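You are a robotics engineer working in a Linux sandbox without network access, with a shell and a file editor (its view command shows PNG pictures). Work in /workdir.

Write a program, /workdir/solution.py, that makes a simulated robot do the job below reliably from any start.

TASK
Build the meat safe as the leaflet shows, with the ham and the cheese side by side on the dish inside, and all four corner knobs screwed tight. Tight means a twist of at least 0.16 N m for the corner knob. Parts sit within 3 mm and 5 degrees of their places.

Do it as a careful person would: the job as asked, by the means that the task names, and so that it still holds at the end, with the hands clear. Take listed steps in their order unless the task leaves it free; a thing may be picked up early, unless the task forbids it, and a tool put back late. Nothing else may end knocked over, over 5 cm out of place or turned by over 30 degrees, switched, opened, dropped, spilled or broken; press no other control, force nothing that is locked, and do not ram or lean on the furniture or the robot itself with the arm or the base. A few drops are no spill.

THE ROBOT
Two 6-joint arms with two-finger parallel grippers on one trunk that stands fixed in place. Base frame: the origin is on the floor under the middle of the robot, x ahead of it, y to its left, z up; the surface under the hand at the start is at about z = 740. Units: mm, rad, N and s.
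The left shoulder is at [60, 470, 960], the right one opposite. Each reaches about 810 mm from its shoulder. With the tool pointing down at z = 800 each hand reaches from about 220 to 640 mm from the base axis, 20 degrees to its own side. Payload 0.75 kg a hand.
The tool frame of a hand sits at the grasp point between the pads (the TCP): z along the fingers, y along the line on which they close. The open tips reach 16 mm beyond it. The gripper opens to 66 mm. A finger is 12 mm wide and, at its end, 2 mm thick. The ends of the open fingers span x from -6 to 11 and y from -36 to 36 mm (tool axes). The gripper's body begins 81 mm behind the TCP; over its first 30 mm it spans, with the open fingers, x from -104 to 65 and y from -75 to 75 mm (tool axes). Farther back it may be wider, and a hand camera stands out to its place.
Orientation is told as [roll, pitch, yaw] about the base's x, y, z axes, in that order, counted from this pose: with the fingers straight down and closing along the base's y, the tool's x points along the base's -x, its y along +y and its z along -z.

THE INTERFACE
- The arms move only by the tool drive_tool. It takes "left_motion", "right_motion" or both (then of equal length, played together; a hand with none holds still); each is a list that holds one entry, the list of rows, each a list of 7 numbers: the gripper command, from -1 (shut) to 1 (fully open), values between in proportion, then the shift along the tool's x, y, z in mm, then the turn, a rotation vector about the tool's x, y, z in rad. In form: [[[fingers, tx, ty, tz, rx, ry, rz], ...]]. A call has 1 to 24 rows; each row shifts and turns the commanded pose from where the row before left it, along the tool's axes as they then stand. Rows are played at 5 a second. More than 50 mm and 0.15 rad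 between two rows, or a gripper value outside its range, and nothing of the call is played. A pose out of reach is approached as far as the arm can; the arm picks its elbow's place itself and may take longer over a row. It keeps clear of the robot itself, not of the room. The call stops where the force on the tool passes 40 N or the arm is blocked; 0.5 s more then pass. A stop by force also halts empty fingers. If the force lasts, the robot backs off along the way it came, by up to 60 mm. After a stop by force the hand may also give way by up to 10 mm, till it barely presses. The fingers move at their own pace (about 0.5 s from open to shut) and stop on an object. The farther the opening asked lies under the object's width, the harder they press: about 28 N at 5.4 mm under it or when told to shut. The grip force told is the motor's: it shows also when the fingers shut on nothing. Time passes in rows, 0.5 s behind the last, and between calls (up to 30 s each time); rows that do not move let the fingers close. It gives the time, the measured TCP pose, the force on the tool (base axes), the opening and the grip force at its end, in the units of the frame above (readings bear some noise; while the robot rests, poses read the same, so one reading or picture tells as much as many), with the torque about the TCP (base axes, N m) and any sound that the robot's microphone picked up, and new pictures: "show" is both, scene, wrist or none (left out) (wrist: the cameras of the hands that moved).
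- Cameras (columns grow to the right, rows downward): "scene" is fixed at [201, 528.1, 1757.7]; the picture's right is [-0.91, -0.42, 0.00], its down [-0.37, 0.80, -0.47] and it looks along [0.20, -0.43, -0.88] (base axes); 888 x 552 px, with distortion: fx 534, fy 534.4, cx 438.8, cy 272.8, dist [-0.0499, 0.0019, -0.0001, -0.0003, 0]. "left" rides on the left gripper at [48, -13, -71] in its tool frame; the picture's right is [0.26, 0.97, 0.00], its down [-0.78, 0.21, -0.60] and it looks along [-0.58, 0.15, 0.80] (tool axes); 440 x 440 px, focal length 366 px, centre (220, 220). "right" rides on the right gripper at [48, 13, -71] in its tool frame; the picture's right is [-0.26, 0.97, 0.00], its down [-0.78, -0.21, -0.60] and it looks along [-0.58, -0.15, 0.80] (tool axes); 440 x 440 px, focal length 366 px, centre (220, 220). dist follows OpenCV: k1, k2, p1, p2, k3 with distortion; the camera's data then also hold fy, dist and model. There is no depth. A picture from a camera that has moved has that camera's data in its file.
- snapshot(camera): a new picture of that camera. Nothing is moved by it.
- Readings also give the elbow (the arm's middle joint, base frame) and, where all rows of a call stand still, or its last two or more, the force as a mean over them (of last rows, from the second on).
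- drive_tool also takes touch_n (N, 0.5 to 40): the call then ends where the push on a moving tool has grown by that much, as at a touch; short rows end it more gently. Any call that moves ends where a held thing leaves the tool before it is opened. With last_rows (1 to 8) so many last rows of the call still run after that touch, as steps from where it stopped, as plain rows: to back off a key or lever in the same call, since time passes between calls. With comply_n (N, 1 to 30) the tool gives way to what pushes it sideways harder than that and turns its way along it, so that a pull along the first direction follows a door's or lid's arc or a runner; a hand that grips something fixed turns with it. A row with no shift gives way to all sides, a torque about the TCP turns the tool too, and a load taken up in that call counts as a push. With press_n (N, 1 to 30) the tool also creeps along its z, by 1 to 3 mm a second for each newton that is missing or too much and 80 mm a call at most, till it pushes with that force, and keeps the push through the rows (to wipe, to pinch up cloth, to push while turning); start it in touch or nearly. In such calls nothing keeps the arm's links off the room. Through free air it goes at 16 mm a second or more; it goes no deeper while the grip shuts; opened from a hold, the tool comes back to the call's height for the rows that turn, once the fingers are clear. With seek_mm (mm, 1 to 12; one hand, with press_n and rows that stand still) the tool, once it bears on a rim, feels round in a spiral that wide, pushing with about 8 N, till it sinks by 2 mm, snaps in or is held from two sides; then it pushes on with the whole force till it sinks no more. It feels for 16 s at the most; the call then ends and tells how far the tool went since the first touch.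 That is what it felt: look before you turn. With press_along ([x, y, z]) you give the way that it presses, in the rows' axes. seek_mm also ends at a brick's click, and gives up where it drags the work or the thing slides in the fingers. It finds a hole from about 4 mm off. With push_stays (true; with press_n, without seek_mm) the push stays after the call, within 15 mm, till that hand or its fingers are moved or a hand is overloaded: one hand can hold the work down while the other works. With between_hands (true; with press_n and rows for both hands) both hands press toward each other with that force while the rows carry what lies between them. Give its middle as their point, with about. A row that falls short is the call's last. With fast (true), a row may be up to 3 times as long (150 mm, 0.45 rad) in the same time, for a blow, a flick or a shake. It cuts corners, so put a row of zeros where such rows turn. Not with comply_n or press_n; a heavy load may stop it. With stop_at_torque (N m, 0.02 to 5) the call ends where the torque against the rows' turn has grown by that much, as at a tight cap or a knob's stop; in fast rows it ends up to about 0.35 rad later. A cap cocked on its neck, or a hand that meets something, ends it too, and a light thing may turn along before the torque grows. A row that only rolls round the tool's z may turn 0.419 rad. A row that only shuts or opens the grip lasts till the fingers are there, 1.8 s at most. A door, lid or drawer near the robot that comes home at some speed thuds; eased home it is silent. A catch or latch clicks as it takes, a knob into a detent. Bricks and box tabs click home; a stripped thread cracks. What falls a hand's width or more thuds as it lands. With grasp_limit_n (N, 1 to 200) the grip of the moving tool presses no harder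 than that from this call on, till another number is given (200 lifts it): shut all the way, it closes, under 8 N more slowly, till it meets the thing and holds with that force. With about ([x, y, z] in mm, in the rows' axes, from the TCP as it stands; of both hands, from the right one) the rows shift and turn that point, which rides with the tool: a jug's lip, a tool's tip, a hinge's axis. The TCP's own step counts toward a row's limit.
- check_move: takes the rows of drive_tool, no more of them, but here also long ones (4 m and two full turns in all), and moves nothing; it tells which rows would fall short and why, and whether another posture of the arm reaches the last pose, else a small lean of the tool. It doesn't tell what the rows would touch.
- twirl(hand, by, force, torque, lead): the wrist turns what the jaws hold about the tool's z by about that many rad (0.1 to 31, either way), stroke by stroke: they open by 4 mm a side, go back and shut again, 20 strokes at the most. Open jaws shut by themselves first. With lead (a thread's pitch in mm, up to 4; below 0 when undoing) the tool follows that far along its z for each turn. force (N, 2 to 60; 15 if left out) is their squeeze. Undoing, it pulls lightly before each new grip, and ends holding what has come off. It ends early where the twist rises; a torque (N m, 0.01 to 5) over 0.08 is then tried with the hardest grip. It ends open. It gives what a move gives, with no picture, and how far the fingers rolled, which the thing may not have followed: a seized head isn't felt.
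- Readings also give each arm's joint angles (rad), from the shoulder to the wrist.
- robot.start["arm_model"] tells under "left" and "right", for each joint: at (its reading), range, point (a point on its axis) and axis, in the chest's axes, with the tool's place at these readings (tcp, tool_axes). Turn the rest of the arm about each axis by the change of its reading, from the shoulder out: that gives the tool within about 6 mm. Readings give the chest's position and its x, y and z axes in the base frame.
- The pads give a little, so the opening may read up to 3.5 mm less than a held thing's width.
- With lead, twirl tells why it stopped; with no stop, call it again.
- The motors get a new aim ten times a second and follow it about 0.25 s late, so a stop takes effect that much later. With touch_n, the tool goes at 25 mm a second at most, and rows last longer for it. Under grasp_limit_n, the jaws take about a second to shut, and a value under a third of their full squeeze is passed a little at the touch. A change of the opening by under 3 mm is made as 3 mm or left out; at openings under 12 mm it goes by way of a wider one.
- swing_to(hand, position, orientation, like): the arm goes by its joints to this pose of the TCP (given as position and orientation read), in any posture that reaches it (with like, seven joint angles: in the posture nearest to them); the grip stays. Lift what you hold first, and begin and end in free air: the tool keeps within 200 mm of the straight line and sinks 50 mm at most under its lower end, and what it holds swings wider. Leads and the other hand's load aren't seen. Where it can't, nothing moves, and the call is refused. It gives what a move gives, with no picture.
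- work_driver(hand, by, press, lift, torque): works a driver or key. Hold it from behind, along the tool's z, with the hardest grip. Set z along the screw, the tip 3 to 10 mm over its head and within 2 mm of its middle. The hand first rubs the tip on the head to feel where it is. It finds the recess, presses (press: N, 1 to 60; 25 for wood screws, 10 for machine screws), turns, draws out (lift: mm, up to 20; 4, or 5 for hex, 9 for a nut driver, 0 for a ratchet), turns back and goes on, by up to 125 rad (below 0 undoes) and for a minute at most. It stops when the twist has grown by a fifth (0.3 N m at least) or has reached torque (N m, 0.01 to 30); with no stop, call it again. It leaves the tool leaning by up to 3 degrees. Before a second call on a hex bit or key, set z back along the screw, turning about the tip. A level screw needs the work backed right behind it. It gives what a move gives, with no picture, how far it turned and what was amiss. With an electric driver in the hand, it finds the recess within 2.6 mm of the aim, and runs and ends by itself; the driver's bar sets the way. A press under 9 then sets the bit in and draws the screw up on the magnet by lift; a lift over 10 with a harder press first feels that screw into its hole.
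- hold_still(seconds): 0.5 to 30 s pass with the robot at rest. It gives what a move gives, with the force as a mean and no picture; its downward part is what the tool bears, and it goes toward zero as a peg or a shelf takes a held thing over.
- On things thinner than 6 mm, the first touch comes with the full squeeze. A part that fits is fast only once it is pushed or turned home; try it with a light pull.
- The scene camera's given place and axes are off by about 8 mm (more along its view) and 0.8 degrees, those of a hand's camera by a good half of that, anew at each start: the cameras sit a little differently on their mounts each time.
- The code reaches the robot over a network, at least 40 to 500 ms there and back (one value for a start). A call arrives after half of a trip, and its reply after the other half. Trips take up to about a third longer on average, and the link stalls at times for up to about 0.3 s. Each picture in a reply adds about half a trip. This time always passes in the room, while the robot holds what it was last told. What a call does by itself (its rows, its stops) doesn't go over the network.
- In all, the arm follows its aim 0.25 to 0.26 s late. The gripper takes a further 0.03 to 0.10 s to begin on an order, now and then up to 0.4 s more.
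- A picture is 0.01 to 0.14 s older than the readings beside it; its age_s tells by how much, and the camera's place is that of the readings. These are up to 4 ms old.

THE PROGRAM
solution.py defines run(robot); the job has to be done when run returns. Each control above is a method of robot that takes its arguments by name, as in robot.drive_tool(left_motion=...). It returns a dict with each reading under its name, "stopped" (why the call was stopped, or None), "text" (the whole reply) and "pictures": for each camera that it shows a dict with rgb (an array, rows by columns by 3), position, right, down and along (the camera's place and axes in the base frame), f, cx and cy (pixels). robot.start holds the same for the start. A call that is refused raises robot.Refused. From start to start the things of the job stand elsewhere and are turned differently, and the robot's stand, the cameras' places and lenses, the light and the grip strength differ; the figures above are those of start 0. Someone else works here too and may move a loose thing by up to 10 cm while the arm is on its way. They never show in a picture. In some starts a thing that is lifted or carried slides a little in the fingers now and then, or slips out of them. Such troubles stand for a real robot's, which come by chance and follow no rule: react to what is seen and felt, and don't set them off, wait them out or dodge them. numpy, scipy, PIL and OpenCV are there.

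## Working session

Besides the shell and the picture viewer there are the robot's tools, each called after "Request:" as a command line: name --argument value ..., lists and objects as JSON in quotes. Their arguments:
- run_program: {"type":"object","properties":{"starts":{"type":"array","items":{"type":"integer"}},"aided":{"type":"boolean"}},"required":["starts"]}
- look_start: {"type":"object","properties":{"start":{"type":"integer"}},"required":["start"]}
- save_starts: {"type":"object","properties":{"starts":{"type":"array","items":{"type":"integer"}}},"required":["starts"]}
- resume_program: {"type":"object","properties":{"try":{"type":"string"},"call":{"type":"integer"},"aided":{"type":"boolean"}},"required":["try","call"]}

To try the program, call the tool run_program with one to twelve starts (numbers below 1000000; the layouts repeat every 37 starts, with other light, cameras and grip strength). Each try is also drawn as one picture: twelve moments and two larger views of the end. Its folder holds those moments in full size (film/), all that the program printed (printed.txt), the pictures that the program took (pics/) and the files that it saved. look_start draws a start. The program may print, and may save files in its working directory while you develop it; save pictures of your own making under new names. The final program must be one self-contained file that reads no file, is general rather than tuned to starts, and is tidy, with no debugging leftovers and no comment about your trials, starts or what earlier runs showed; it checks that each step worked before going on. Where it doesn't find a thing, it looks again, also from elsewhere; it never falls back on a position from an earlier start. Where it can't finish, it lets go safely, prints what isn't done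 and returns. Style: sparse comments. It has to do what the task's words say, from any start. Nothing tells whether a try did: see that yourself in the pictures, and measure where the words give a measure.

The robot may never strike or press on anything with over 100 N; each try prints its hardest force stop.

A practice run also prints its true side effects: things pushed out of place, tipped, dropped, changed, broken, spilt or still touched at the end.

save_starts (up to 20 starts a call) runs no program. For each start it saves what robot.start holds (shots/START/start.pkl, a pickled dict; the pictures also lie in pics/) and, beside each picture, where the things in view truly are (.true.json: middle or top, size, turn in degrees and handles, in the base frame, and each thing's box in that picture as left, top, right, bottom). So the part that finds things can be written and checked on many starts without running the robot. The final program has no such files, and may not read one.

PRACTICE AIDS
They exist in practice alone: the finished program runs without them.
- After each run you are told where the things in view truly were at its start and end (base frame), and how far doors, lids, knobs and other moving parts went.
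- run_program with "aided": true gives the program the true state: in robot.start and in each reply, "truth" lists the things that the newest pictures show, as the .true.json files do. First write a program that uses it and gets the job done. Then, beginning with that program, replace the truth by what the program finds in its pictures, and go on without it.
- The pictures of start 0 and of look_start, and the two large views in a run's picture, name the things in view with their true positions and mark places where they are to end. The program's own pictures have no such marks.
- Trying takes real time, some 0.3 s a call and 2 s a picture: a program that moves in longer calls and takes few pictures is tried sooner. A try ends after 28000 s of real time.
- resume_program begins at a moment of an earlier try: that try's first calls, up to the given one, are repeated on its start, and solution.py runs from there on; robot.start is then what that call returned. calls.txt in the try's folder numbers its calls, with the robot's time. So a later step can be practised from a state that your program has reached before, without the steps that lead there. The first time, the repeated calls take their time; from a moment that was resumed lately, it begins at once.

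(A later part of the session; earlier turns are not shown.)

```bash
cd /workdir; cat src/70_survey.py src/75_plan.py
```

```text
# ---------------------------------------------------------------- finding the parts

def surface(things):
    """A few points just above the things, to aim at."""
    B = solid(things)
    return B[:, :, 3] + np.outer(np.abs(B[:, 2, :3]) * B[:, :, 4] @ np.ones(3) + 2, UP)


def match(views, things, centre, half, yaws, step, world, riders=()):
    """Puts the things, as one body, where the views show them best; gives the share of their edges found there."""
    body = list(things) + list(riders)
    start = [shifted(t.T, np.r_[centre[:2] - np.mean([t.T[:2, 3] for t in things], axis=0), 0]) for t in body]
    middle = pose(np.mean([T[:3, 3] for T in start[:len(things)]], axis=0))
    others = [t for t in world if t not in body]
    best = 0.0, [t.T for t in body]
    for t, T in zip(body, start):
        t.T = T
    room, taken = solid(body), solid(t for t in others if t is not body[0].on)
    for motion in [m for m in scan(views, things, middle, half, yaws, step, 40) if gap(moved(m, room), taken) > -8][:6]:
        for t, T in zip(body, start):
            t.T = motion @ T
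        share = np.mean(fit(views, [resting(body, 10, 0.2, motion @ middle)], others, WIDE, LOOSE, riders)[:len(things)])
        if share > best[0] and gap(solid(body), taken) > -10:
            best = share, [t.T for t in body]
    for t, T in zip(body, best[1]):
        t.T = T
    return best[0]


def match_fallen(views, things, centre, half, yaws, step, world, riders=()):
    """The same for one thing on the table that may have fallen over."""
    thing, tried = things[0], []
    for fall in (0, SIDEWAYS)[:1 + thing.shape.lies]:
        thing.T = thing.shape.on_table(*centre[:2], yaw_of(thing.T) * (not fall), fall)
        turns = np.arange(0, 2 * np.pi, 0.7 * step / thing.shape.solid[:, :, 4].max()) if fall else yaws
        tried.append((match(views, things, centre, half, turns, step, world, riders) - 0.04 * (fall > 0), thing.T))
    note('   fallen', np.round([t[0] for t in tried], 2))
    share, thing.T = max(tried, key=lambda t: t[0])
    return share


def hole_shows(views, T):
    """Above zero if the views show a dark hole in the middle of a knob's foot at T, below zero if a plain face."""
    spots, evidence = apply(T, level(np.vstack([circle(0.8, 4), circle(7, 8)]), 0)), 0.0
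    for view in views:
        uv, sight = view.project(spots)[0], T[:3, 3] - view.T[:3, 3]
        if sight @ T[:3, 2] > 0.3 * norm(sight) and view.shows(uv).all():
            light = view.image[tuple(uv.round().astype(int).T[::-1])].mean(1)
            evidence += 0.72 - light[:4].mean() / np.median(light[4:])
    return evidence


class Bench(Rig):
    """Knows where the parts are."""

    def __init__(self, robot):
        super().__init__(robot)
        post, knob = post_shape(), knob_shape()
        self.base = Thing("base", base_shape(), flat(400, 0, TABLE + BASE_TOP, np.pi / 2))
        self.dish, self.ham, self.cheese = (Thing(name, shape(), flat(0, 0, TABLE)) for name, shape in
                                            (("dish", dish_shape), ("ham", ham_shape), ("cheese", cheese_shape)))
        self.post_rack = Thing("post rack", post_row_shape(), flat(0, 0, TABLE))
        self.posts = [Thing("post", post, flat(x, 0, TABLE + RACK_TOP), self.post_rack) for x in POST_ROW]
        self.panel_rack = Thing("panel rack", rack_shape(55, 94, 25), flat(0, 0, TABLE))
        self.panels = [Thing("panel", shape, flat(0, y, TABLE + 8), self.panel_rack)
                       for y, shape in zip(PANEL_ROW, [panel_shape(65), panel_shape(90)] * 2)]
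        self.frame = Thing("top frame", frame_shape(), flat(0, 0, TABLE + BOARD))
        self.knobs = [Thing("knob", knob, flat(0, 0, TABLE)) for _ in range(4)]
        self.lid = Thing("lid", lid_shape(), flat(0, 0, TABLE + 6))

    def free_arms(self):
        return [arm for arm in self.arms if not arm.held]

    def group(self, support):
        return [support] + [t for t in self.world if t.on is support]

    def find_base(self):
        self.keep_out = boxes(((150, -900, TABLE), (900, 900, 915)), ((700, -900, TABLE), (900, 900, 1100)))
        for spot in ((400, 0), (400, 150), (400, -150), (500, 0), (300, 0)):
            arm = self.left if spot[1] >= 0 else self.right
            for view in self.observe([arm], (*spot, TABLE + BASE_TOP), 430, 1.3):
                best = 0.75, None
                middle = pose((*spot, TABLE + BASE_TOP))
                for motion in scan([view], [Thing("base", self.base.shape, middle)], middle, 200, rad(np.arange(0, 180, 4)), 8, 6):
                    trial = Thing("base", self.base.shape, motion @ middle)
                    share = fit([view], [resting([trial], 10, 0.1)], [], WIDE, (15, 15, 15, 0.05, 0.05, 0.05))[0]
                    if share > best[0] and trial.found > 100:
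                        best = share, trial.T
                if best[1] is not None:
                    self.base.T = flat(*best[1][:3, 3], np.pi / 2 + wrap(yaw_of(best[1]) - np.pi / 2, np.pi))
                    return
            self.park(arm)
        raise Failed("the base is not to be seen")

    def calibrate(self):
        """The readings are some degrees off: learns by how much from pictures of the base."""
        x, y = self.base.T[:2, 3]
        self.keep_out = boxes(((150, y + 110, TABLE), (900, 900, 915)), ((150, -900, TABLE), (900, 900, 800)),
                              ((x + 300, -900, TABLE), (900, 900, 1050)))
        sightings = []
        for arm in self.arms:
            self.park(self.other(arm))
            for q in calibration_poses(arm, self.base, 10, self.obstacles(arm)):
                self.travel(arm, q, rest=2)
                view = self.look(arm)
                trial = Thing("base", self.base.shape, self.base.T)
                known = sum(s[0] is arm for s in sightings)
                for motion in scan([view], [trial], trial.T, 90 if known < 3 else 30, rad(np.arange(-12, 13, 3)), 5):
                    seen = sighting(view, Thing("base", trial.shape, motion @ trial.T))
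                    if seen:
                        sightings.append(seen)
                        solve_calibration(self.arms, self.base, sightings)
                        break
            if sum(s[0] is arm for s in sightings) < 6:
                raise Failed(f"the {arm.side} camera does not make out the base")
        misses = solve_calibration(self.arms, self.base, sightings)
        solve_calibration(self.arms, self.base, [s for s, miss in zip(sightings, misses) if miss < max(5, 2.5 * np.median(misses))])
        self.world.append(self.base)
        self.misses = misses

    def find(self, things, spot, half, yaws, step, distance, views=None, riders=(), matcher=match):
        """Searches round spot till the things are made out in two pictures, one of which shows all of them."""
        views, start = [] if views is None else views, [t.T for t in [*things, *riders]]
        height, checks = surface(things)[:, 2].mean(), 0
        offsets = [(0, 0), (0, 0), (0, -1), (0, 1), (-1, 0), (1, 0), (0, 0)]
        while offsets:
            for thing, T in zip([*things, *riders], start):
                thing.T = T
            share = len(views) > 1 and matcher(views[-5:], things, np.array(spot), half, yaws, step, self.world, riders)
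            note('   find', things[0].name, len(views), round(share, 2), show(things[0].T))
            if share > 0.6:
                points = np.vstack([apply(t.T, t.shape.seen_from(apply(inv(t.T), views[-1].T[:3, 3]))[:, :3]) for t in things])
                if checks == 2 or any(view.shows(view.project(points)[0]).mean() > 0.97 for view in views[-5:]):
                    self.world += [t for t in things if t not in self.world]
                    return views
                aim, checks = (points.min(0) + points.max(0)) / 2, checks + 1
            else:
                aim = np.r_[np.add(spot, np.multiply(offsets.pop(0), half) * 0.7), height]
            arm = min(self.free_arms(), key=lambda a: norm(a.shoulder - aim))
            if norm(self.other(arm).tool()[:2, 3] - aim[:2]) < 330 and not self.other(arm).held:
                self.park(self.other(arm))
            views += self.observe([arm], aim, distance * (1 + 0.2 * checks), 1.1, taken=views[-1:])
        for thing, T in zip([*things, *riders], start):
            thing.T = T
        raise Failed(f"the {things[0].name} is not to be seen")

    def survey(self):
        for arm in self.arms:
            arm.swing(arm.joints(hand((290, 430 * np.sign(arm.shoulder[1]), 1090))))
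        for left in (2, 1, 0):
            try:
                self.find_base()
                self.calibrate()
                break
            except Failed:
                if not left:
                    raise
        near = lambda x, y: self.base.T[:2, 3] + (x, y)
        turns = lambda whole, step: rad(np.arange(0, whole, step))
        views = self.find([self.frame], near(0, -290), 120, turns(180, 4), 8, 400)[-1:]
        self.find([self.lid], near(280, -410), 190, turns(180, 6), 8, 380)
        views += self.observe([self.right], (*near(100, -420), TABLE), 420, 1.3)
        views += self.observe([self.right], (*near(0, -480), TABLE), 380, 1.1, taken=views[-1:])
        for knob in self.knobs:
            views = self.find([knob], near(50, -440), (250, 200), [0], 4, 380, views)
        views = self.find([self.cheese], near(210, -200), 200, [0], 6, 380)
        self.find([self.ham], near(200, -150), 200, turns(360, 20), 7, 350, views)
        views = views[-2:] + self.find([self.dish], near(200, 50), 150, turns(180, 6), 8, 350)
        leaflet = Thing("leaflet", leaflet_shape(), flat(0, 0, TABLE))
        self.find([leaflet], near(300, 0), (90, 150), rad(np.arange(-12, 13, 2)), 6, 450, views)
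        self.world.remove(leaflet)
        views = self.find([self.post_rack], near(80, 190), (150, 110), turns(180, 4), 5, 300)
        self.post_rack.shape = rack_shape(115, 25, RACK_TOP)
        for post, x in zip(self.posts, POST_ROW):
            post.T = self.post_rack.T @ flat(x, 0, RACK_TOP)
        self.world += self.posts
        self.find(self.panels + [self.panel_rack], near(40, 340), 170, turns(360, 6), 8, 330)
        views += self.observe([self.left], surface(self.posts), 230, 1.0, 2, views)
        for post in self.posts:
            self.orient(post, views)
        self.keep_out = moved(leaflet.T @ LEAFLET, boxes(((0, -212, -150), (310, 212, 0))))

    def orient(self, post, views):
        """Finds which way the post's grooves face."""
        start, tried = post.T, []
        for turn in QUARTERS:
            post.T = start @ flat(0, 0, 0, turn)
            tried.append((fit(views, [resting([post], 2, 0.03)], self.world, FINE, LOOSE)[0], post.T))
        post.T = max(tried, key=lambda t: t[0])[1]
        note('orient', np.round([t[0] for t in tried], 2))


# ---------------------------------------------------------------- choosing grasps

DETOUR_COST = 3.0
HOVER = 18.0
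Plan = collections.namedtuple("Plan", "cost thing arm grasp seat second meeting", defaults=[None] * 6)


class Seat:
    """A place on a support, with a fit that begins depth above it. It follows the posts that guide the part, if any."""

    def __init__(self, support, place, depth=0.0, guides=()):
        self.support, self.place, self.depth, self.guides = support, place, depth, guides
        self.shallow = 0 < depth < 5
        self.height_limit = min(depth * 0.43, 2.4) if depth else 4.5

    def goal(self):
        T = self.support.T if self.support else np.eye(4)
        if self.guides:
            tops = apply(inv(T), [apply(post.T, (0, 0, POST_HEIGHT)) for post in self.guides])[:, :2]
            homes = CORNERS[norm(tops[:, None] - CORNERS, axis=2).argmin(1)]
            turn = np.angle(np.vdot((homes - homes.mean(0)) @ (1, 1j), (tops - tops.mean(0)) @ (1, 1j)))
            T = T @ flat(*tops.mean(0), 0, turn) @ flat(*-homes.mean(0), 0)
        return T @ self.place


def behind(tool, distance=60.0):
    """The tool drawn back in the plane of its fingers, but never much less steeply than 60 degrees."""
    tilt = np.arctan2(tool[2, 0], -tool[2, 2])
    return tool @ pose(rot_y(np.clip(tilt, -0.55, 0.55) - tilt) @ (0, 0, -distance))


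def strain(arm, shape, tool, rise, opening, obstacles):
    """How awkward it is to come to this grasp from behind and to raise it; infinite where it can't be done."""
    cost, postures = 0.0, []
    for T in (raised(tool, rise), tool, behind(tool)):
        postures.append(arm.joints(T, 0.06))
        if postures[-1] is None or np.abs(postures[-1] - postures[0]).max() > 1.1:
            return np.inf
    for q, width in zip(postures, (shape.width, opening, opening)):
        body = arm.body(q, width)
        room = gap(body[:6], obstacles, 25)
        tips = gap(body[6:], obstacles, 8) if room >= 5 else -np.inf
        if tips < -2:
            return np.inf
        limits = np.minimum(q - LOW, HIGH - q)[2:]
        cost = max(cost, (25 - room) / 15 + (8 - tips) / 10 + 10 * (tips < 0.3) + 2 * np.clip(0.45 - limits, 0, 1).sum())
    return cost


def taking(arm, shape, T, obstacles, limit=15.0):
    """The cost of the easiest grasp on a part at T."""
    for grasp in (g for g in shape.grasps if g.cost < limit):
        limit = min(limit, grasp.cost + strain(arm, shape, T @ grasp.entry, shape.rise, shape.opening, obstacles))
    return limit


def hands_apart(shape, first, second):
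    if norm(first[:3, 3] - second[:3, 3]) < 30 or first[:3, 2] @ second[:3, 2] > 0.8:
        return False
    body = np.concatenate([GRIPPER, fingers(shape.opening)])
    return all(gap(moved(a, body), moved(b, body), 6) > 5
               for a, b in ((first, second), (behind(first), second), (first, behind(second))))


def meeting_place(shape, giver, first, taker, second, obstacles):
    """Where in mid-air a part can change hands, and at what cost."""
    best = np.inf, None
    for x, y, z, yaw in itertools.product((340, 400, 280), (0, 70, -70), (880, 950), ALL_ROUND):
        T, cost = flat(x, y, z, yaw), abs(y) / 200 + abs(x - 340) / 200 + (z - 880) / 200
        q = giver.joints(T @ first, 0.2) if cost < best[0] else None
        p = taker.joints(T @ second, 0.2) if q is not None else None
        if p is not None and gap(moved(T, shape.solid), obstacles) > ROOM:
            if gap(giver.body(q)[:1], taker.body(p)) > 30 and gap(giver.body(q), taker.body(p)[:1]) > 30:
                cost += sum(strain(arm, shape, T @ G, 0, shape.opening, obstacles) for arm, G in ((giver, first), (taker, second)))
                best = min(best, (cost, T), key=lambda b: b[0])
    return best


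def best_plan(rig, thing, seats, limit=np.inf, handover=False):
    """The easiest way to bring the thing to one of the seats, by one hand or from hand to hand."""
    shape, obstacles = thing.shape, rig.scenery(thing)
    best, picks, goals = Plan(limit), [], {seat: seat.goal() for seat in seats}
    options = [(arm, Grasp(0.0, inv(thing.grip))) for arm in rig.arms if arm.held is thing] or \
              [(arm, grasp) for grasp in shape.grasps for arm in rig.free_arms()]

    def placing(arm, grasp, seat):
        return strain(arm, shape, goals[seat] @ grasp.pose, seat.depth + HOVER, shape.width + 8, obstacles)

    for arm, grasp in options:
        cost = grasp.cost
        if cost < best.cost and arm.held is not thing:
            cost += strain(arm, shape, thing.T @ grasp.entry, shape.rise, shape.opening, obstacles)
        if cost < best.cost:
            picks.append((cost, arm, grasp))
            plans = [Plan(cost + placing(arm, grasp, seat), thing, arm, grasp, seat) for seat in seats]
            best = min([best] + plans, key=lambda p: p.cost)
    if not handover or not picks:
        return best
    spare = best.cost - DETOUR_COST - min(p[0] for p in picks)
    places = [(grasp.cost + placing(arm, grasp, seat), arm, grasp, seat) for grasp in shape.grasps if grasp.cost < spare
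              for arm in rig.free_arms() if any(p[1] is not arm for p in picks) for seat in seats]
    pairs = [Plan(a + b + DETOUR_COST, thing, giver, first, seat, second) for a, giver, first in picks
             for b, taker, second, seat in places if taker is not giver and a + b + DETOUR_COST < best.cost]
    pairs = (p for p in sorted(pairs, key=lambda p: p.cost) if p.cost < best.cost and hands_apart(shape, p.grasp.pose, p.second.pose))
    for pair in itertools.islice(pairs, 25):
        cost, T = meeting_place(shape, pair.arm, pair.grasp.pose, rig.other(pair.arm), pair.second.pose, obstacles)
        best = min(best, pair._replace(cost=pair.cost + cost / 2, meeting=T), key=lambda p: p.cost)
    return best


def choose(rig, things, seats, stopovers=(), handover=False):
    """The best plan for any of the things; it may end at a stopover from where the rest is easy."""
    best = Plan(np.inf)
    for thing in things:
        best = min(best, best_plan(rig, thing, seats, best.cost, handover), key=lambda p: p.cost)
    for stop, thing in itertools.product(stopovers, things):
        if best.cost > DETOUR_COST:
            first = best_plan(rig, thing, [stop], best.cost - DETOUR_COST)
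            if first.arm:
                ghost = Thing(thing.name, thing.shape, stop.goal())
                rig.world[rig.world.index(thing)] = ghost
                holders = [(arm, arm.held) for arm in rig.arms]
                first.arm.held = None
                rest = best_plan(rig, ghost, seats, best.cost - DETOUR_COST - first.cost)
                rig.world[rig.world.index(ghost)] = thing
                for arm, held in holders:
                    arm.held = held
                if rest.arm:
                    best = first._replace(cost=first.cost + rest.cost + DETOUR_COST)
    return best


def sweeps(rig, arm, board, thing):
    """Ways to sweep the thing toward the arm with the far end of a long edge of the board: the board's poses, and the thing's last."""
    others = np.concatenate([rig.keep_out, solid(t for t in rig.world if t not in (thing, board))])
    turns = ALL_ROUND if thing.shape.round else QUARTERS
    for turn, side, bend, pitch in itertools.product(turns, (1, -1), (0, 0.02, 0.04, 0.06, 0.09, 0.12), (0.05, 0.2, 0.33)):
        facing, step = flat(0, 0, 0, turn), flat(0, -10 * side, 0, -bend * side)
        if -0.3 < side * wrap(arm.heading(thing.T[:3, 3]) - yaw_of(thing.T) - turn) < 0.8:
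            half = thing.shape.solid[0, int(turn % np.pi < 1), 4]
            hold = pose((17, side * half, 12), rot_y(pitch)) @ flat(-115, side * 90, BOARD)
            path = [thing.T @ facing @ inv(step)]
            while len(path) < 17 and len(path) * bend < 1.1 and gap(moved(path[-1] @ hold, board.shape.solid), others, 7) > 6 \
                    and (len(path) < 4 or gap(moved(path[-1] @ inv(facing), thing.shape.solid), rig.scenery(thing)[2:], 9) > 8):
                path.append(path[-1] @ step)
            for count, spin in itertools.product(range(len(path) - 1, 4, -3), QUARTERS[::2]):
                yield [T @ hold @ flat(0, 0, 0, spin) for T in path[:count]], path[count - 1] @ inv(facing)


def sweep_plan(rig, arm, board, thing):
    """The sweep after which the thing is easiest to take: the grasp on the board, its poses and the thing's last; or None."""
    shape, obstacles, best = board.shape, rig.scenery(board, thing), (np.inf, None)
    distance = lambda T: norm((T[:3, 3] - arm.shoulder)[:2])
    picks = [(0.0, Grasp(0.0, inv(board.grip)))] if arm.held else \
        [(2 * g.cost + strain(arm, shape, board.T @ g.pose, shape.rise, shape.opening, rig.scenery(board)), g) for g in shape.grasps]
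    for way, end in sorted(sweeps(rig, arm, board, thing), key=lambda sweep: distance(sweep[1])):
        rest = 3 * taking(arm, thing.shape, end, obstacles) + distance(end) / 20
        for cost, grasp in picks:
            cost += rest
            for T in (way[0], way[len(way) // 2], way[-1]):
                cost += strain(arm, shape, T @ grasp.pose, 50, shape.width, obstacles) if cost < best[0] else 0
            if cost < best[0] and distance(end) < distance(thing.T) - 10 and arm.line(arm.joints(way[0] @ grasp.pose), way[-1] @ grasp.pose, 10):
                best = cost, (grasp, way, end)
    return best[1]


def drag_plan(rig, arm, start):
    """Where to draw the poorly held thing from start, over the table, for a much better grasp; or None."""
    shape, obstacles, grip = arm.held.shape, rig.scenery(arm.held), inv(arm.tool()) @ start
    room = lambda q: gap(arm.body(q, load=moved(grip, shape.solid)), obstacles[1:], 8)
    best = taking(arm, shape, start, obstacles) - 1.5, None
    for far, aside, turn in itertools.product((85, 60, 40, 25), (0, 0.4, -0.4, 0.8, -0.8), (0, 0.3, -0.3, 0.55, -0.55)):
        end = shifted(start, -far * rot_z(arm.heading(start[:3, 3]) + aside)[:, 0]) @ flat(0, 0, 0, turn)
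        way = arm.line(arm.q, end @ inv(grip), 15)
        if way and min(map(room, way)) > room(arm.q) - 1:
            best = min(best, (taking(arm, shape, end, obstacles, best[0]) + abs(turn), end), key=lambda b: b[0])
    return best[1]


def regrasp_plan(rig, arm):
    """A way to pass the held thing to the other hand, however that one comes to hold it."""
    thing, first = arm.held, inv(arm.held.grip)
    for second in (g for g in thing.shape.grasps if hands_apart(thing.shape, first, g.pose)):
        cost, T = meeting_place(thing.shape, arm, first, rig.other(arm), second.pose, rig.scenery(thing))
        if T is not None:
            return Plan(cost, thing, arm, Grasp(0.0, first), None, second, T)
    return Plan(np.inf)
```

```bash
cd /workdir; cat src/80_handle.py
```

```text
# ---------------------------------------------------------------- taking and putting

def heights(thing, goal):
    """How high the corners of the thing's foot are above their places."""
    return (apply(thing.T, thing.shape.tips) - apply(goal, thing.shape.tips))[:, 2]


def misfit(thing, goal):
    """How far the thing's foot is from its place: across, upward (mm) and by its turn (rad)."""
    off = untwist(inv(goal) @ thing.T)
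    turn = lean_of(inv(goal) @ thing.T) if thing.shape.round else norm(off[3:])
    return norm(off[:2]), heights(thing, goal).max(), turn


class Hands(Bench):
    """Takes parts, passes them from hand to hand and sets them in place."""

    def reach(self, arm, T):
        q = arm.joints(T, -0.02)
        if q is None:
            raise Again(f"the {arm.side} arm cannot reach {T[:3, 3].round()}")
        return q

    def go(self, arm, T):
        """Brings the tool to T, with the idle hand out of its way."""
        other, q = self.other(arm), self.reach(arm, T)
        if not other.held and (gap(arm.body(q), other.body(), 110) < 110 or self.route(arm, q) is None):
            self.park(other)
        self.travel(arm, q)

    def creep(self, arm, T, step=4.0, free=True):
        """Comes to T in short closed-loop steps."""
        start = arm.tool()
        count = int(norm(untwist(inv(start) @ T) * (1, 1, 1, 100, 100, 100)) / step) + 1
        for k in range(1, count + 1):
            arm.follow([self.reach(arm, blend(start, T, k / count))], free=free)

    def refind(self, thing, views):
        """Refines the place of a thing that stands free, if the newest view still shows it there."""
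        before = thing.T
        share = fit(views[-1:], [resting([thing], 3, 0.04, height=0.7)], self.world, WIDE)[0]
        gone, thing.T = share < 0.42 and thing.shown >= 12, before
        note(f'   refind {thing.name} {[v.index for v in views]} share {share:.2f} of {thing.shown}', end=' ')
        if gone:
            raise Again(f"the {thing.name} is not where it was", thing)
        fit(views, [resting([thing], 3, 0.04, height=0.7)], self.world, WIDE)
        note('moved', deg(inv(before) @ thing.T))

    def study(self, views, thing, sigma, frame, starts, seat=None):
        """Fits the thing from several starts, together with its seat's support; gives the share of its edges found."""
        group = [t for t in self.group(seat.support) if t is not thing] if seat and seat.support else []
        riders = [t for t in group[1:] if t not in self.posts + [self.frame]]
        first, best = {t: t.T for t in [thing] + group}, (-1.0, None)
        for start in starts:
            for t in first:
                t.T = first[t]
            thing.T = frame @ twist(start) @ inv(frame) @ thing.T
            freedoms = [Freedom([thing], sigma, frame)]
            if group:
                freedoms += [resting(group, 1.5, 0.01, height=0.1)]
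                freedoms += [Freedom([post], (0.4, 0.4, 0.1, 0.003, 0.003, 0.015)) for post in seat.guides]
            share = fit(views, freedoms, self.world, WIDE, FAIR if seat else STEADY, riders)[0]
            if share > best[0] + 0.02:
                best = share, {t: t.T for t in first}
            if share > 0.82:
                break
        found, shown = sum(t.found for t in group), sum(t.shown for t in group)
        there = shown < 60 or found > 0.3 * shown
        for t, T in (best[1] if best[0] > 0.4 and there else first).items():
            t.T = T
        note(f'   study {thing.name} {[v.index for v in views]} share {best[0]:.2f} of {thing.shown} moved', deg(inv(frame) @ thing.T @ inv(first[thing]) @ frame), *[f'{t.name} {t.found}/{t.shown} {deg(inv(first[t]) @ t.T)[[0, 1, 5]]}' for t in group[:1] + list(seat.guides if seat else [])])
        if not there:
            raise Again(f"the {seat.support.name} is not where it was", seat.support)
        return best[0]

    def measure(self, arm, views, seat=None):
        """Finds how the held thing lies in the fingers, in which it may have slid and swung."""
        thing = arm.held
        sigma = np.array([4, 1.2, 4, 0.025, 0.06, 0.025]) * np.repeat([1, thing.shape.wobble], 3) + np.repeat([0, thing.doubt], 3)
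        slides = [(x, 0, z, 0, turn, 0) for x, z, turn in ((0, 0, 0), (0, 4, 0), (0, 0, 0.05), (0, 0, -0.05), (4, 0, 0), (-4, 0, 0),
                                                          (0, 8, 0), (0, -4, 0), (0, 0, 0.12), (0, 0, -0.12))]
        share = self.study(views, thing, sigma, arm.tool(), [s for s in slides if abs(s[4]) <= 2 * sigma[4]], seat)
        if share < 0.62 and len(views) > 1:
            swings = np.arange(-20, 21) * 0.035 * (thing.shape.wobble == 1)
            motions = scan(views, [thing], arm.tool() @ pose(R=rot_x(np.pi / 2)), 18, np.unique(swings), 3, 6)
            slides = [untwist(inv(arm.tool()) @ motion @ arm.tool()) for motion in [np.eye(4)] + motions]
            share = self.study(views, thing, sigma, arm.tool(), slides, seat)
        thing.grip = inv(arm.tool()) @ thing.T
        return share

    def take_hold(self, arm, thing, grasp):
        """Shuts the fingers on the thing, which squares itself to the pads as far as friction lets it."""
        shape = thing.shape
        arm.jaws(0, shape.force, rest=10 if shape.force < 8 else 6)
        note(f'   shut {arm.width:.1f} miss', deg(inv(thing.T @ grasp.entry) @ arm.tool()))
        if not max(shape.width - 4.5, 1.2) < arm.width < shape.width + 3 + 70 * grasp.doubt:
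            arm.jaws(shape.opening)
            arm.move(behind(arm.tool()), step=12)
            raise Again(f"the {thing.name} was not between the fingers", thing)
        off = untwist(inv(thing.T @ grasp.entry) @ arm.tool()) * (1, 0, 1, 0, 1, 0)
        thing.grip, thing.doubt, thing.on = inv(grasp.pose @ twist(off)), grasp.doubt, None
        arm.held = thing

    def pick(self, arm, thing, grasp):
        """Takes the thing up; where the grasp is a poor one, only draws it nearer if that helps."""
        arm.opening = thing.shape.opening
        self.go(arm, behind(thing.T @ grasp.entry))
        views = []
        for back in (34, 13):
            views.append(self.look(arm))
            self.refind(thing, views)
            arm.move(behind(thing.T @ grasp.entry, back), step=8)
        self.refind(thing, views + [self.look(arm)])
        thing.origin = Seat(thing.on, inv(thing.on.T) @ thing.T if thing.on else thing.T, TENON * (thing in self.posts + self.panels and bool(thing.on)))
        self.creep(arm, thing.T @ grasp.entry)
        self.take_hold(arm, thing, grasp)
        start, stood = arm.tool(), thing.origin.goal()
        end = drag_plan(self, arm, stood) if grasp.doubt and not thing.origin.support else None
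        if end is not None:
            note('   DRAG', show(stood), show(end))
            arm.move(end @ inv(stood) @ start, step=5, free=False)
            self.let_go(arm)
            thing.T = end
            return self.locate(thing)
        arm.move(raised(start, 16), step=4, free=False)
        arm.move(raised(start, thing.shape.rise), step=8)
        self.measure(arm, [self.look(arm)])

    def sweep_in(self, thing):
        """Sweeps a thing that lies out of reach nearer with an edge of the top frame."""
        arm, frame = self.nearest_arm(thing.T[:3, 3]), self.frame
        plan = sweep_plan(self, arm, frame, thing)
        if plan is None:
            raise Failed(f"the {thing.name} is out of reach")
        grasp, way, end = plan
        note('SWEEP IN', grasp.pose[:3, 3], 'tilt', np.arccos(-grasp.pose[2, 2]), show(way[0]), show(way[-1]), show(end))
        if not arm.held:
            self.pick(arm, frame, grasp)
        tool = lambda T: T @ inv(frame.grip)
        self.go(arm, tool(raised(way[0], 45)))
        self.measure(arm, [self.look(arm)])
        self.creep(arm, tool(way[0]), 8)
        thing.T = end
        arm.move(*map(tool, [*way[1:], way[-2], raised(way[-2], 45)]), step=6, free=False)
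        self.install([frame], [frame.origin])
        self.locate(thing)

    def hand_over(self, plan):
        giver, taker, thing, second = plan.arm, self.other(plan.arm), plan.thing, plan.second.pose
        self.go(giver, plan.meeting @ inv(thing.grip))
        taker.opening = thing.shape.opening
        self.travel(taker, self.reach(taker, behind(thing.T @ second)))
        views = [self.look(taker), self.look(giver)]
        self.measure(giver, views)
        taker.move(behind(thing.T @ second, 30), step=10)
        self.measure(giver, views + [self.look(taker)])
        taker.move(behind(thing.T @ second, 12), step=6)
        self.creep(taker, thing.T @ second)
        self.take_hold(taker, thing, plan.second)
        giver.held = None
        giver.jaws(thing.shape.opening, rest=4)
        giver.move(behind(giver.tool()), step=8, free=False)
        self.measure(taker, [self.look(taker), self.look(giver)])

    def lower(self, arm, goal, height, free=False):
        """One step to height above goal; gives how far above that the held thing stays, and its worst miss across."""
        thing = arm.held
        arm.follow([self.reach(arm, raised(goal, height) @ inv(thing.grip))], free=free)
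        miss = apply(thing.T, thing.shape.tips) - apply(goal, thing.shape.tips)
        note(f'{height:.0f}:{miss[:, 2].mean() - height:+.1f}({norm(miss[:, :2], axis=1).max():.1f})', end=' ')
        return miss[:, 2].mean() - height, norm(miss[:, :2], axis=1).max()

    def line_up(self, arm, goal, depth):
        """Brings the held thing to just above its fit; False if something is in the way."""
        arm.move(raised(goal, max(depth + 9, heights(arm.held, goal).min())) @ inv(arm.held.grip), step=8)
        for _ in range(4):
            if self.lower(arm, goal, depth + 9, free=True)[0] > -3:
                break
        blocked = 0
        for step in range(9):
            short, across = self.lower(arm, goal, depth + max(4, 6 - step), free=not blocked)
            blocked = (blocked + 1) * (short > 2.5)
            if blocked == 3 or step and across < 0.75 + 0.1 * step:
                break
        return blocked < 3

    def enter(self, arm, seat, goal):
        """Starts the held thing into its fit. One that catches by an end swings in the fingers unfelt, so long fits get a look."""
        depth = seat.depth
        if not any(height + self.lower(arm, goal, height)[0] < depth - 2 for height in (depth - 3.5, depth - 4.5)):
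            return False
        if depth > 20:
            self.lower(arm, goal, depth - 8)
            self.measure(arm, [self.look(self.other(arm)), self.look(arm)], seat)
            note('   entered', heights(arm.held, goal) - depth, end=' ')
            return heights(arm.held, goal).max() < depth - 2.5
        return True

    def insert(self, arm, seat, goal):
        """Lowers the held thing into its fit; False where it comes to a stop short of its place."""
        if not self.line_up(arm, goal, seat.depth) or seat.depth and not self.enter(arm, seat, goal):
            note(arm.force)
            return False
        height = min(seat.depth - 3.5, heights(arm.held, goal).mean()) if seat.depth else 4
        while True:
            height = max(-2, height - np.clip(height / 4, 4, 12))
            short, across = self.lower(arm, goal, height)
            if short > 7 or across > 7 or height + short < 0.8 or height == -2:
                note(arm.force)
                return height + short < (2.8 if seat.depth else 4.5)

    def slide_in(self, arm, goal, depth):
        """For a shallow recess: dips a corner by the hand into it and draws that corner against the walls."""
        grip = inv(arm.held.grip)[:2, 3]
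        corner = np.where(np.abs(grip) > 12, np.sign(grip), self.rng.choice((-1, 1)))
        way = lambda far: goal @ pose((*far * corner, 0))
        if not self.line_up(arm, way(-2.2), depth):
            return False
        for far in np.arange(-2.2, 8.5, 1.3):
            self.lower(arm, way(far), 0)
            if (apply(inv(goal), arm.held.T[:3, 3])[:2] * corner).min() > 0.4:
                break
        note(arm.force)
        return True

    def let_go(self, arm):
        thing, arm.held = arm.held, None
        arm.jaws(thing.shape.width + 10, rest=4)
        start = arm.tool()
        arm.move(behind(start, 20), step=5, free=False)
        arm.move(behind(start), step=14)

    def sits(self, thing, seat, views):
        """Whether the views show the thing in its seat. A deep fit leaves it little play, so that is tried first."""
        believed, tight = thing.T, 0.0
        if seat.depth and not seat.shallow:
            thing.T = seat.goal()
            tight = self.study(views, thing, (0.7, 0.7, 0.3, 0.003, 0.003, 0.015), thing.T, [np.zeros(6)], seat)
            believed, thing.T = thing.T, believed
        share = self.study(views, thing, np.array([2, 2, 2, 0.025, 0.025, 0.03]) * np.repeat([1, thing.shape.wobble], 3), thing.T, [np.zeros(6)], seat)
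        if tight > max(share - 0.06, 0.4):
            thing.T, share = believed, tight
        across, up, turn = misfit(thing, seat.goal())
        note(f'   sits? across {across:.1f} up {up:.1f} turn {57 * turn:.1f}')
        play = 4 if seat.depth else 2.3 if len(self.free_arms()) == 2 else 1.9
        return share > 0.4 and across < play and up < seat.height_limit and turn < rad(4)

    def lift(self, arm, height):
        """Raises the tool by height, or as far as the arm reaches."""
        goals = (raised(arm.tool(), z) for z in np.arange(height, 0, -4))
        for goal in itertools.islice((T for T in goals if arm.line(arm.q, T, 5)), 1):
            arm.move(goal, step=5, free=False)

    def put(self, arm, seat):
        """Sets the held thing into the seat while the other hand watches, and lets go once it is seen to sit."""
        thing, other, tips = arm.held, self.other(arm), arm.held.shape.tips
        aside = np.zeros(3)
        if seat.depth == POST_HEIGHT:  # A panel waits beside its line, clear of the studs.
            aside = 24 * seat.goal()[:3, 1] * np.sign(seat.goal()[:3, 1] @ (arm.shoulder - seat.goal()[:3, 3]))
        hover = lambda: shifted(seat.goal(), aside + (seat.depth + HOVER) * UP) @ inv(thing.grip)
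        self.go(arm, hover())
        last = seat.goal() @ inv(thing.grip)
        arm.reserved = np.concatenate([arm.body(self.reach(arm, T), thing.shape.opening) for T in (last, behind(last))])
        watched, unsure = [], False
        for attempt in range(12):
            if attempt % 4 == 0 or unsure:
                points = np.vstack([apply(thing.T, tips), apply(raised(seat.goal(), seat.depth + 1), tips)])
                watched = self.observe([other], points, 170 + 0.6 * np.ptp(points, axis=0).max(), 0.6, 2, watched[-1:])
            else:
                watched = [self.look(other)]
            unsure = self.measure(arm, watched + [self.look(arm)], seat) < 0.4 and thing.shown > 40
            search = rot_z(2.4 * attempt)[:, 0] * (attempt % 2) * min(0.25 * (attempt - 1), 1.6)
            note('   try', attempt, end=' ')
            if unsure:
                continue
            if aside.any():
                arm.move(hover(), step=8)
            if seat.shallow:
                if self.slide_in(arm, seat.goal(), seat.depth):
                    break
            elif self.insert(arm, seat, shifted(seat.goal(), search)):
                down = self.sits(thing, seat, [self.look(other), self.look(arm)])
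                thing.grip = inv(arm.tool()) @ thing.T
                if down:
                    break
            self.lift(arm, max(8, seat.depth + 12 - heights(thing, seat.goal()).min()))
            if aside.any() and heights(thing, seat.goal()).mean() > seat.depth:
                arm.move(shifted(arm.tool(), aside), step=8, free=False)
        else:
            thing.balks += 1
            raise (Again if thing.balks < 4 else Failed)(f"the {thing.name} does not go in")
        self.let_go(arm)
        arm.reserved, thing.on = boxes(), seat.support
        views = [self.look(arm), self.look(other)]
        if seat.shallow:
            views += self.observe(self.arms, apply(raised(thing.T, 18), tips), 260, 0.55, 2, views)
        return self.sits(thing, seat, views)

    def withdraw(self, arm):
        """Brings a hand back into free air after a trouble, with its load if it still has it."""
        arm.reserved = boxes()
        self.call("hold_still", seconds=0.5)
        if arm.held and arm.width < max(arm.held.shape.width - 5, 1.2):
            thing, arm.held = arm.held, None
            thing.T = thing.shape.on_table(*thing.T[:2, 3], yaw_of(thing.T))
        arm.sync()
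        for way in (raised(arm.tool(), 25), behind(arm.tool(), 40))[::1 if arm.held else -1]:
            if gap(arm.body(), self.obstacles(arm)) < 12 and arm.line(arm.q, way, 8):
                arm.move(way, step=8, free=False)
                break

    def locate(self, thing):
        """Searches for a thing that is not where it was, together with what it stands on or bears."""
        group = self.group(thing.on or thing)
        turns, step = [0] if thing.shape.round else rad(np.arange(-60, 61, 6)), 4 if thing in self.knobs else 6
        if len(group) > 1:
            seen = group if group[0] is not self.base else [self.frame] if self.frame in group else [self.base]
            views = self.find(seen, np.mean([t.T[:2, 3] for t in seen], axis=0), 130, rad(np.arange(-30, 31, 5)), 6, 340,
                              riders=[t for t in group if t not in seen])
            with suppress(Failed):
                return thing in seen + [self.base] or self.find([thing], thing.T[:2, 3], 25, turns, step, 250, views)
        thing.on, spot = None, thing.T[:2, 3]
        try:
            views = self.find([thing], spot, 130, turns, step, 340, matcher=match_fallen)
        except Failed:
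            views = self.find([thing], spot, 330, turns, step, 430, matcher=match_fallen)
        if thing.shape.lies:
            close = self.observe(self.free_arms(), surface([thing]), 240 if thing in self.posts else 170, 0.9, 2)
            match_fallen(close or views, [thing], thing.T[:2, 3], 30, turns, 3, self.world)
            if thing in self.posts:
                self.orient(thing, close + views)
            other_way = thing.T @ pose(KNOB_HEIGHT * UP, rot_y(np.pi))
            if thing in self.knobs and hole_shows(close + views, other_way) > hole_shows(close + views, thing.T):
                thing.T = other_way
        note('   located', thing.name, show(thing.T))

    def clearings(self, thing, lying=False):
        """Free places on the table between the thing and the nearer shoulder, to stand it on or to lay it crosswise."""
        shape, places = thing.shape, []
        ahead, others = self.nearest_arm(thing.T[:3, 3]).heading(thing.T[:3, 3]), self.scenery(thing)[2:]
        for far, aside in [(0, 0), *itertools.product((55, 110, 170), (0, 0.7, -0.7, 1.7, -1.7))]:
            x, y = thing.T[:2, 3] - far * rot_z(ahead + aside)[:2, 0]
            if lying:
                places += [shape.on_table(x, y, ahead + turn, SIDEWAYS) @ flat(0, 0, 0, roll) for turn in QUARTERS[1::2]
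                           for roll in (ALL_ROUND if shape.round else QUARTERS)]
            elif thing not in self.posts + self.panels:
                places += [shape.on_table(x, y, yaw) for yaw in ALL_ROUND[::2]]
        return [Seat(None, T) for T in places if T[0, 3] > self.base.T[0, 3] - 40 and gap(moved(T, shape.solid), others) > 15]

    def plans(self, things, seats, stopovers, handover):
        """Plans for the next move of one of the things, the more direct first."""
        thing = things[0]
        holders = [arm for arm in self.arms if arm.held is thing]
        yield choose(self, things, seats, stopovers + [thing.origin] * len(holders), handover)
        if lean_of(thing.T) > 1 and not holders:
            yield choose(self, [thing], stopovers + self.clearings(thing))
            yield choose(self, [thing], self.clearings(thing, lying=True))
        yield choose(self, [thing], seats, self.clearings(thing))
        if holders and handover:
            yield regrasp_plan(self, holders[0])
        if holders:
            yield choose(self, [thing], [thing.origin], handover=handover)

    def recover(self, thing):
        for arm in self.arms:
            self.withdraw(arm)
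        if all(arm.held is not thing for arm in self.arms):
            self.locate(thing)

    def carry_out(self, plan):
        """Whether the thing has come to the plan's seat. After a grasp of doubtful outcome the rest is planned anew."""
        arm = plan.arm
        note('PLAN', plan.thing.name, plan.arm.side, round(plan.cost, 1), 'tilt', round(57 * np.arccos(-plan.grasp.pose[2, 2])), plan.grasp.pose[:3, 3], 'lean' * (not np.allclose(plan.grasp.pose, plan.grasp.pose if plan.grasp.entry is None else plan.grasp.entry)), 'handover' if plan.second else '', 'to', plan.seat and show(plan.seat.place), 'call', CALLS[0])
        if not arm.held:
            self.pick(arm, plan.thing, plan.grasp)
            if plan.grasp.doubt:
                return False
        if plan.second:
            self.hand_over(plan)
            arm = self.other(arm)
        return bool(plan.seat) and self.put(arm, plan.seat)

    def install(self, things, seats, stopovers=list, handover=False, fetch=None):
        """Brings one of the things to one of the seats, and tells which; fetch helps where it is out of reach."""
        lost = None
        for _ in range(16):
            try:
                if lost:
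                    self.recover(lost)
                thing, lost = things[0], None
                plan = next((p for p in self.plans(things, seats, stopovers(), handover) if p.arm), None)
                if plan:
                    things = [plan.thing]
                    if self.carry_out(plan) and plan.seat in seats:
                        return plan.thing
                elif fetch and len(self.free_arms()) == 2 and not thing.on:
                    fetch(thing)
                else:
                    raise Failed(f"the {thing.name} is out of reach")
            except Again as trouble:
                note('TROUBLE', trouble)
                lost = trouble.lost or lost or things[0]
        raise Failed(f"the {things[0].name} is not in its place")

    def set_down(self, arm):
        """Lowers the held thing till it rests on whatever is below, and lets go."""
        row = [-1.0, *map(float, -10 * arm.tool()[2, :3]), 0, 0, 0]
        self.call("drive_tool", **{arm.side + "_motion": [[row] * 24]}, touch_n=12)
        arm.lose_sync()
        self.let_go(arm)

    def clear(self):
        """Puts back what the hands still hold, and takes them out of the way."""
        for arm in self.arms:
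            with suppress(Failed):
                self.withdraw(arm)
                if arm.held:
                    self.install([arm.held], [arm.held.origin], handover=True)
        for arm in self.arms:
            with suppress(Failed):
                if arm.held:
                    self.set_down(arm)
                self.park(arm)
```

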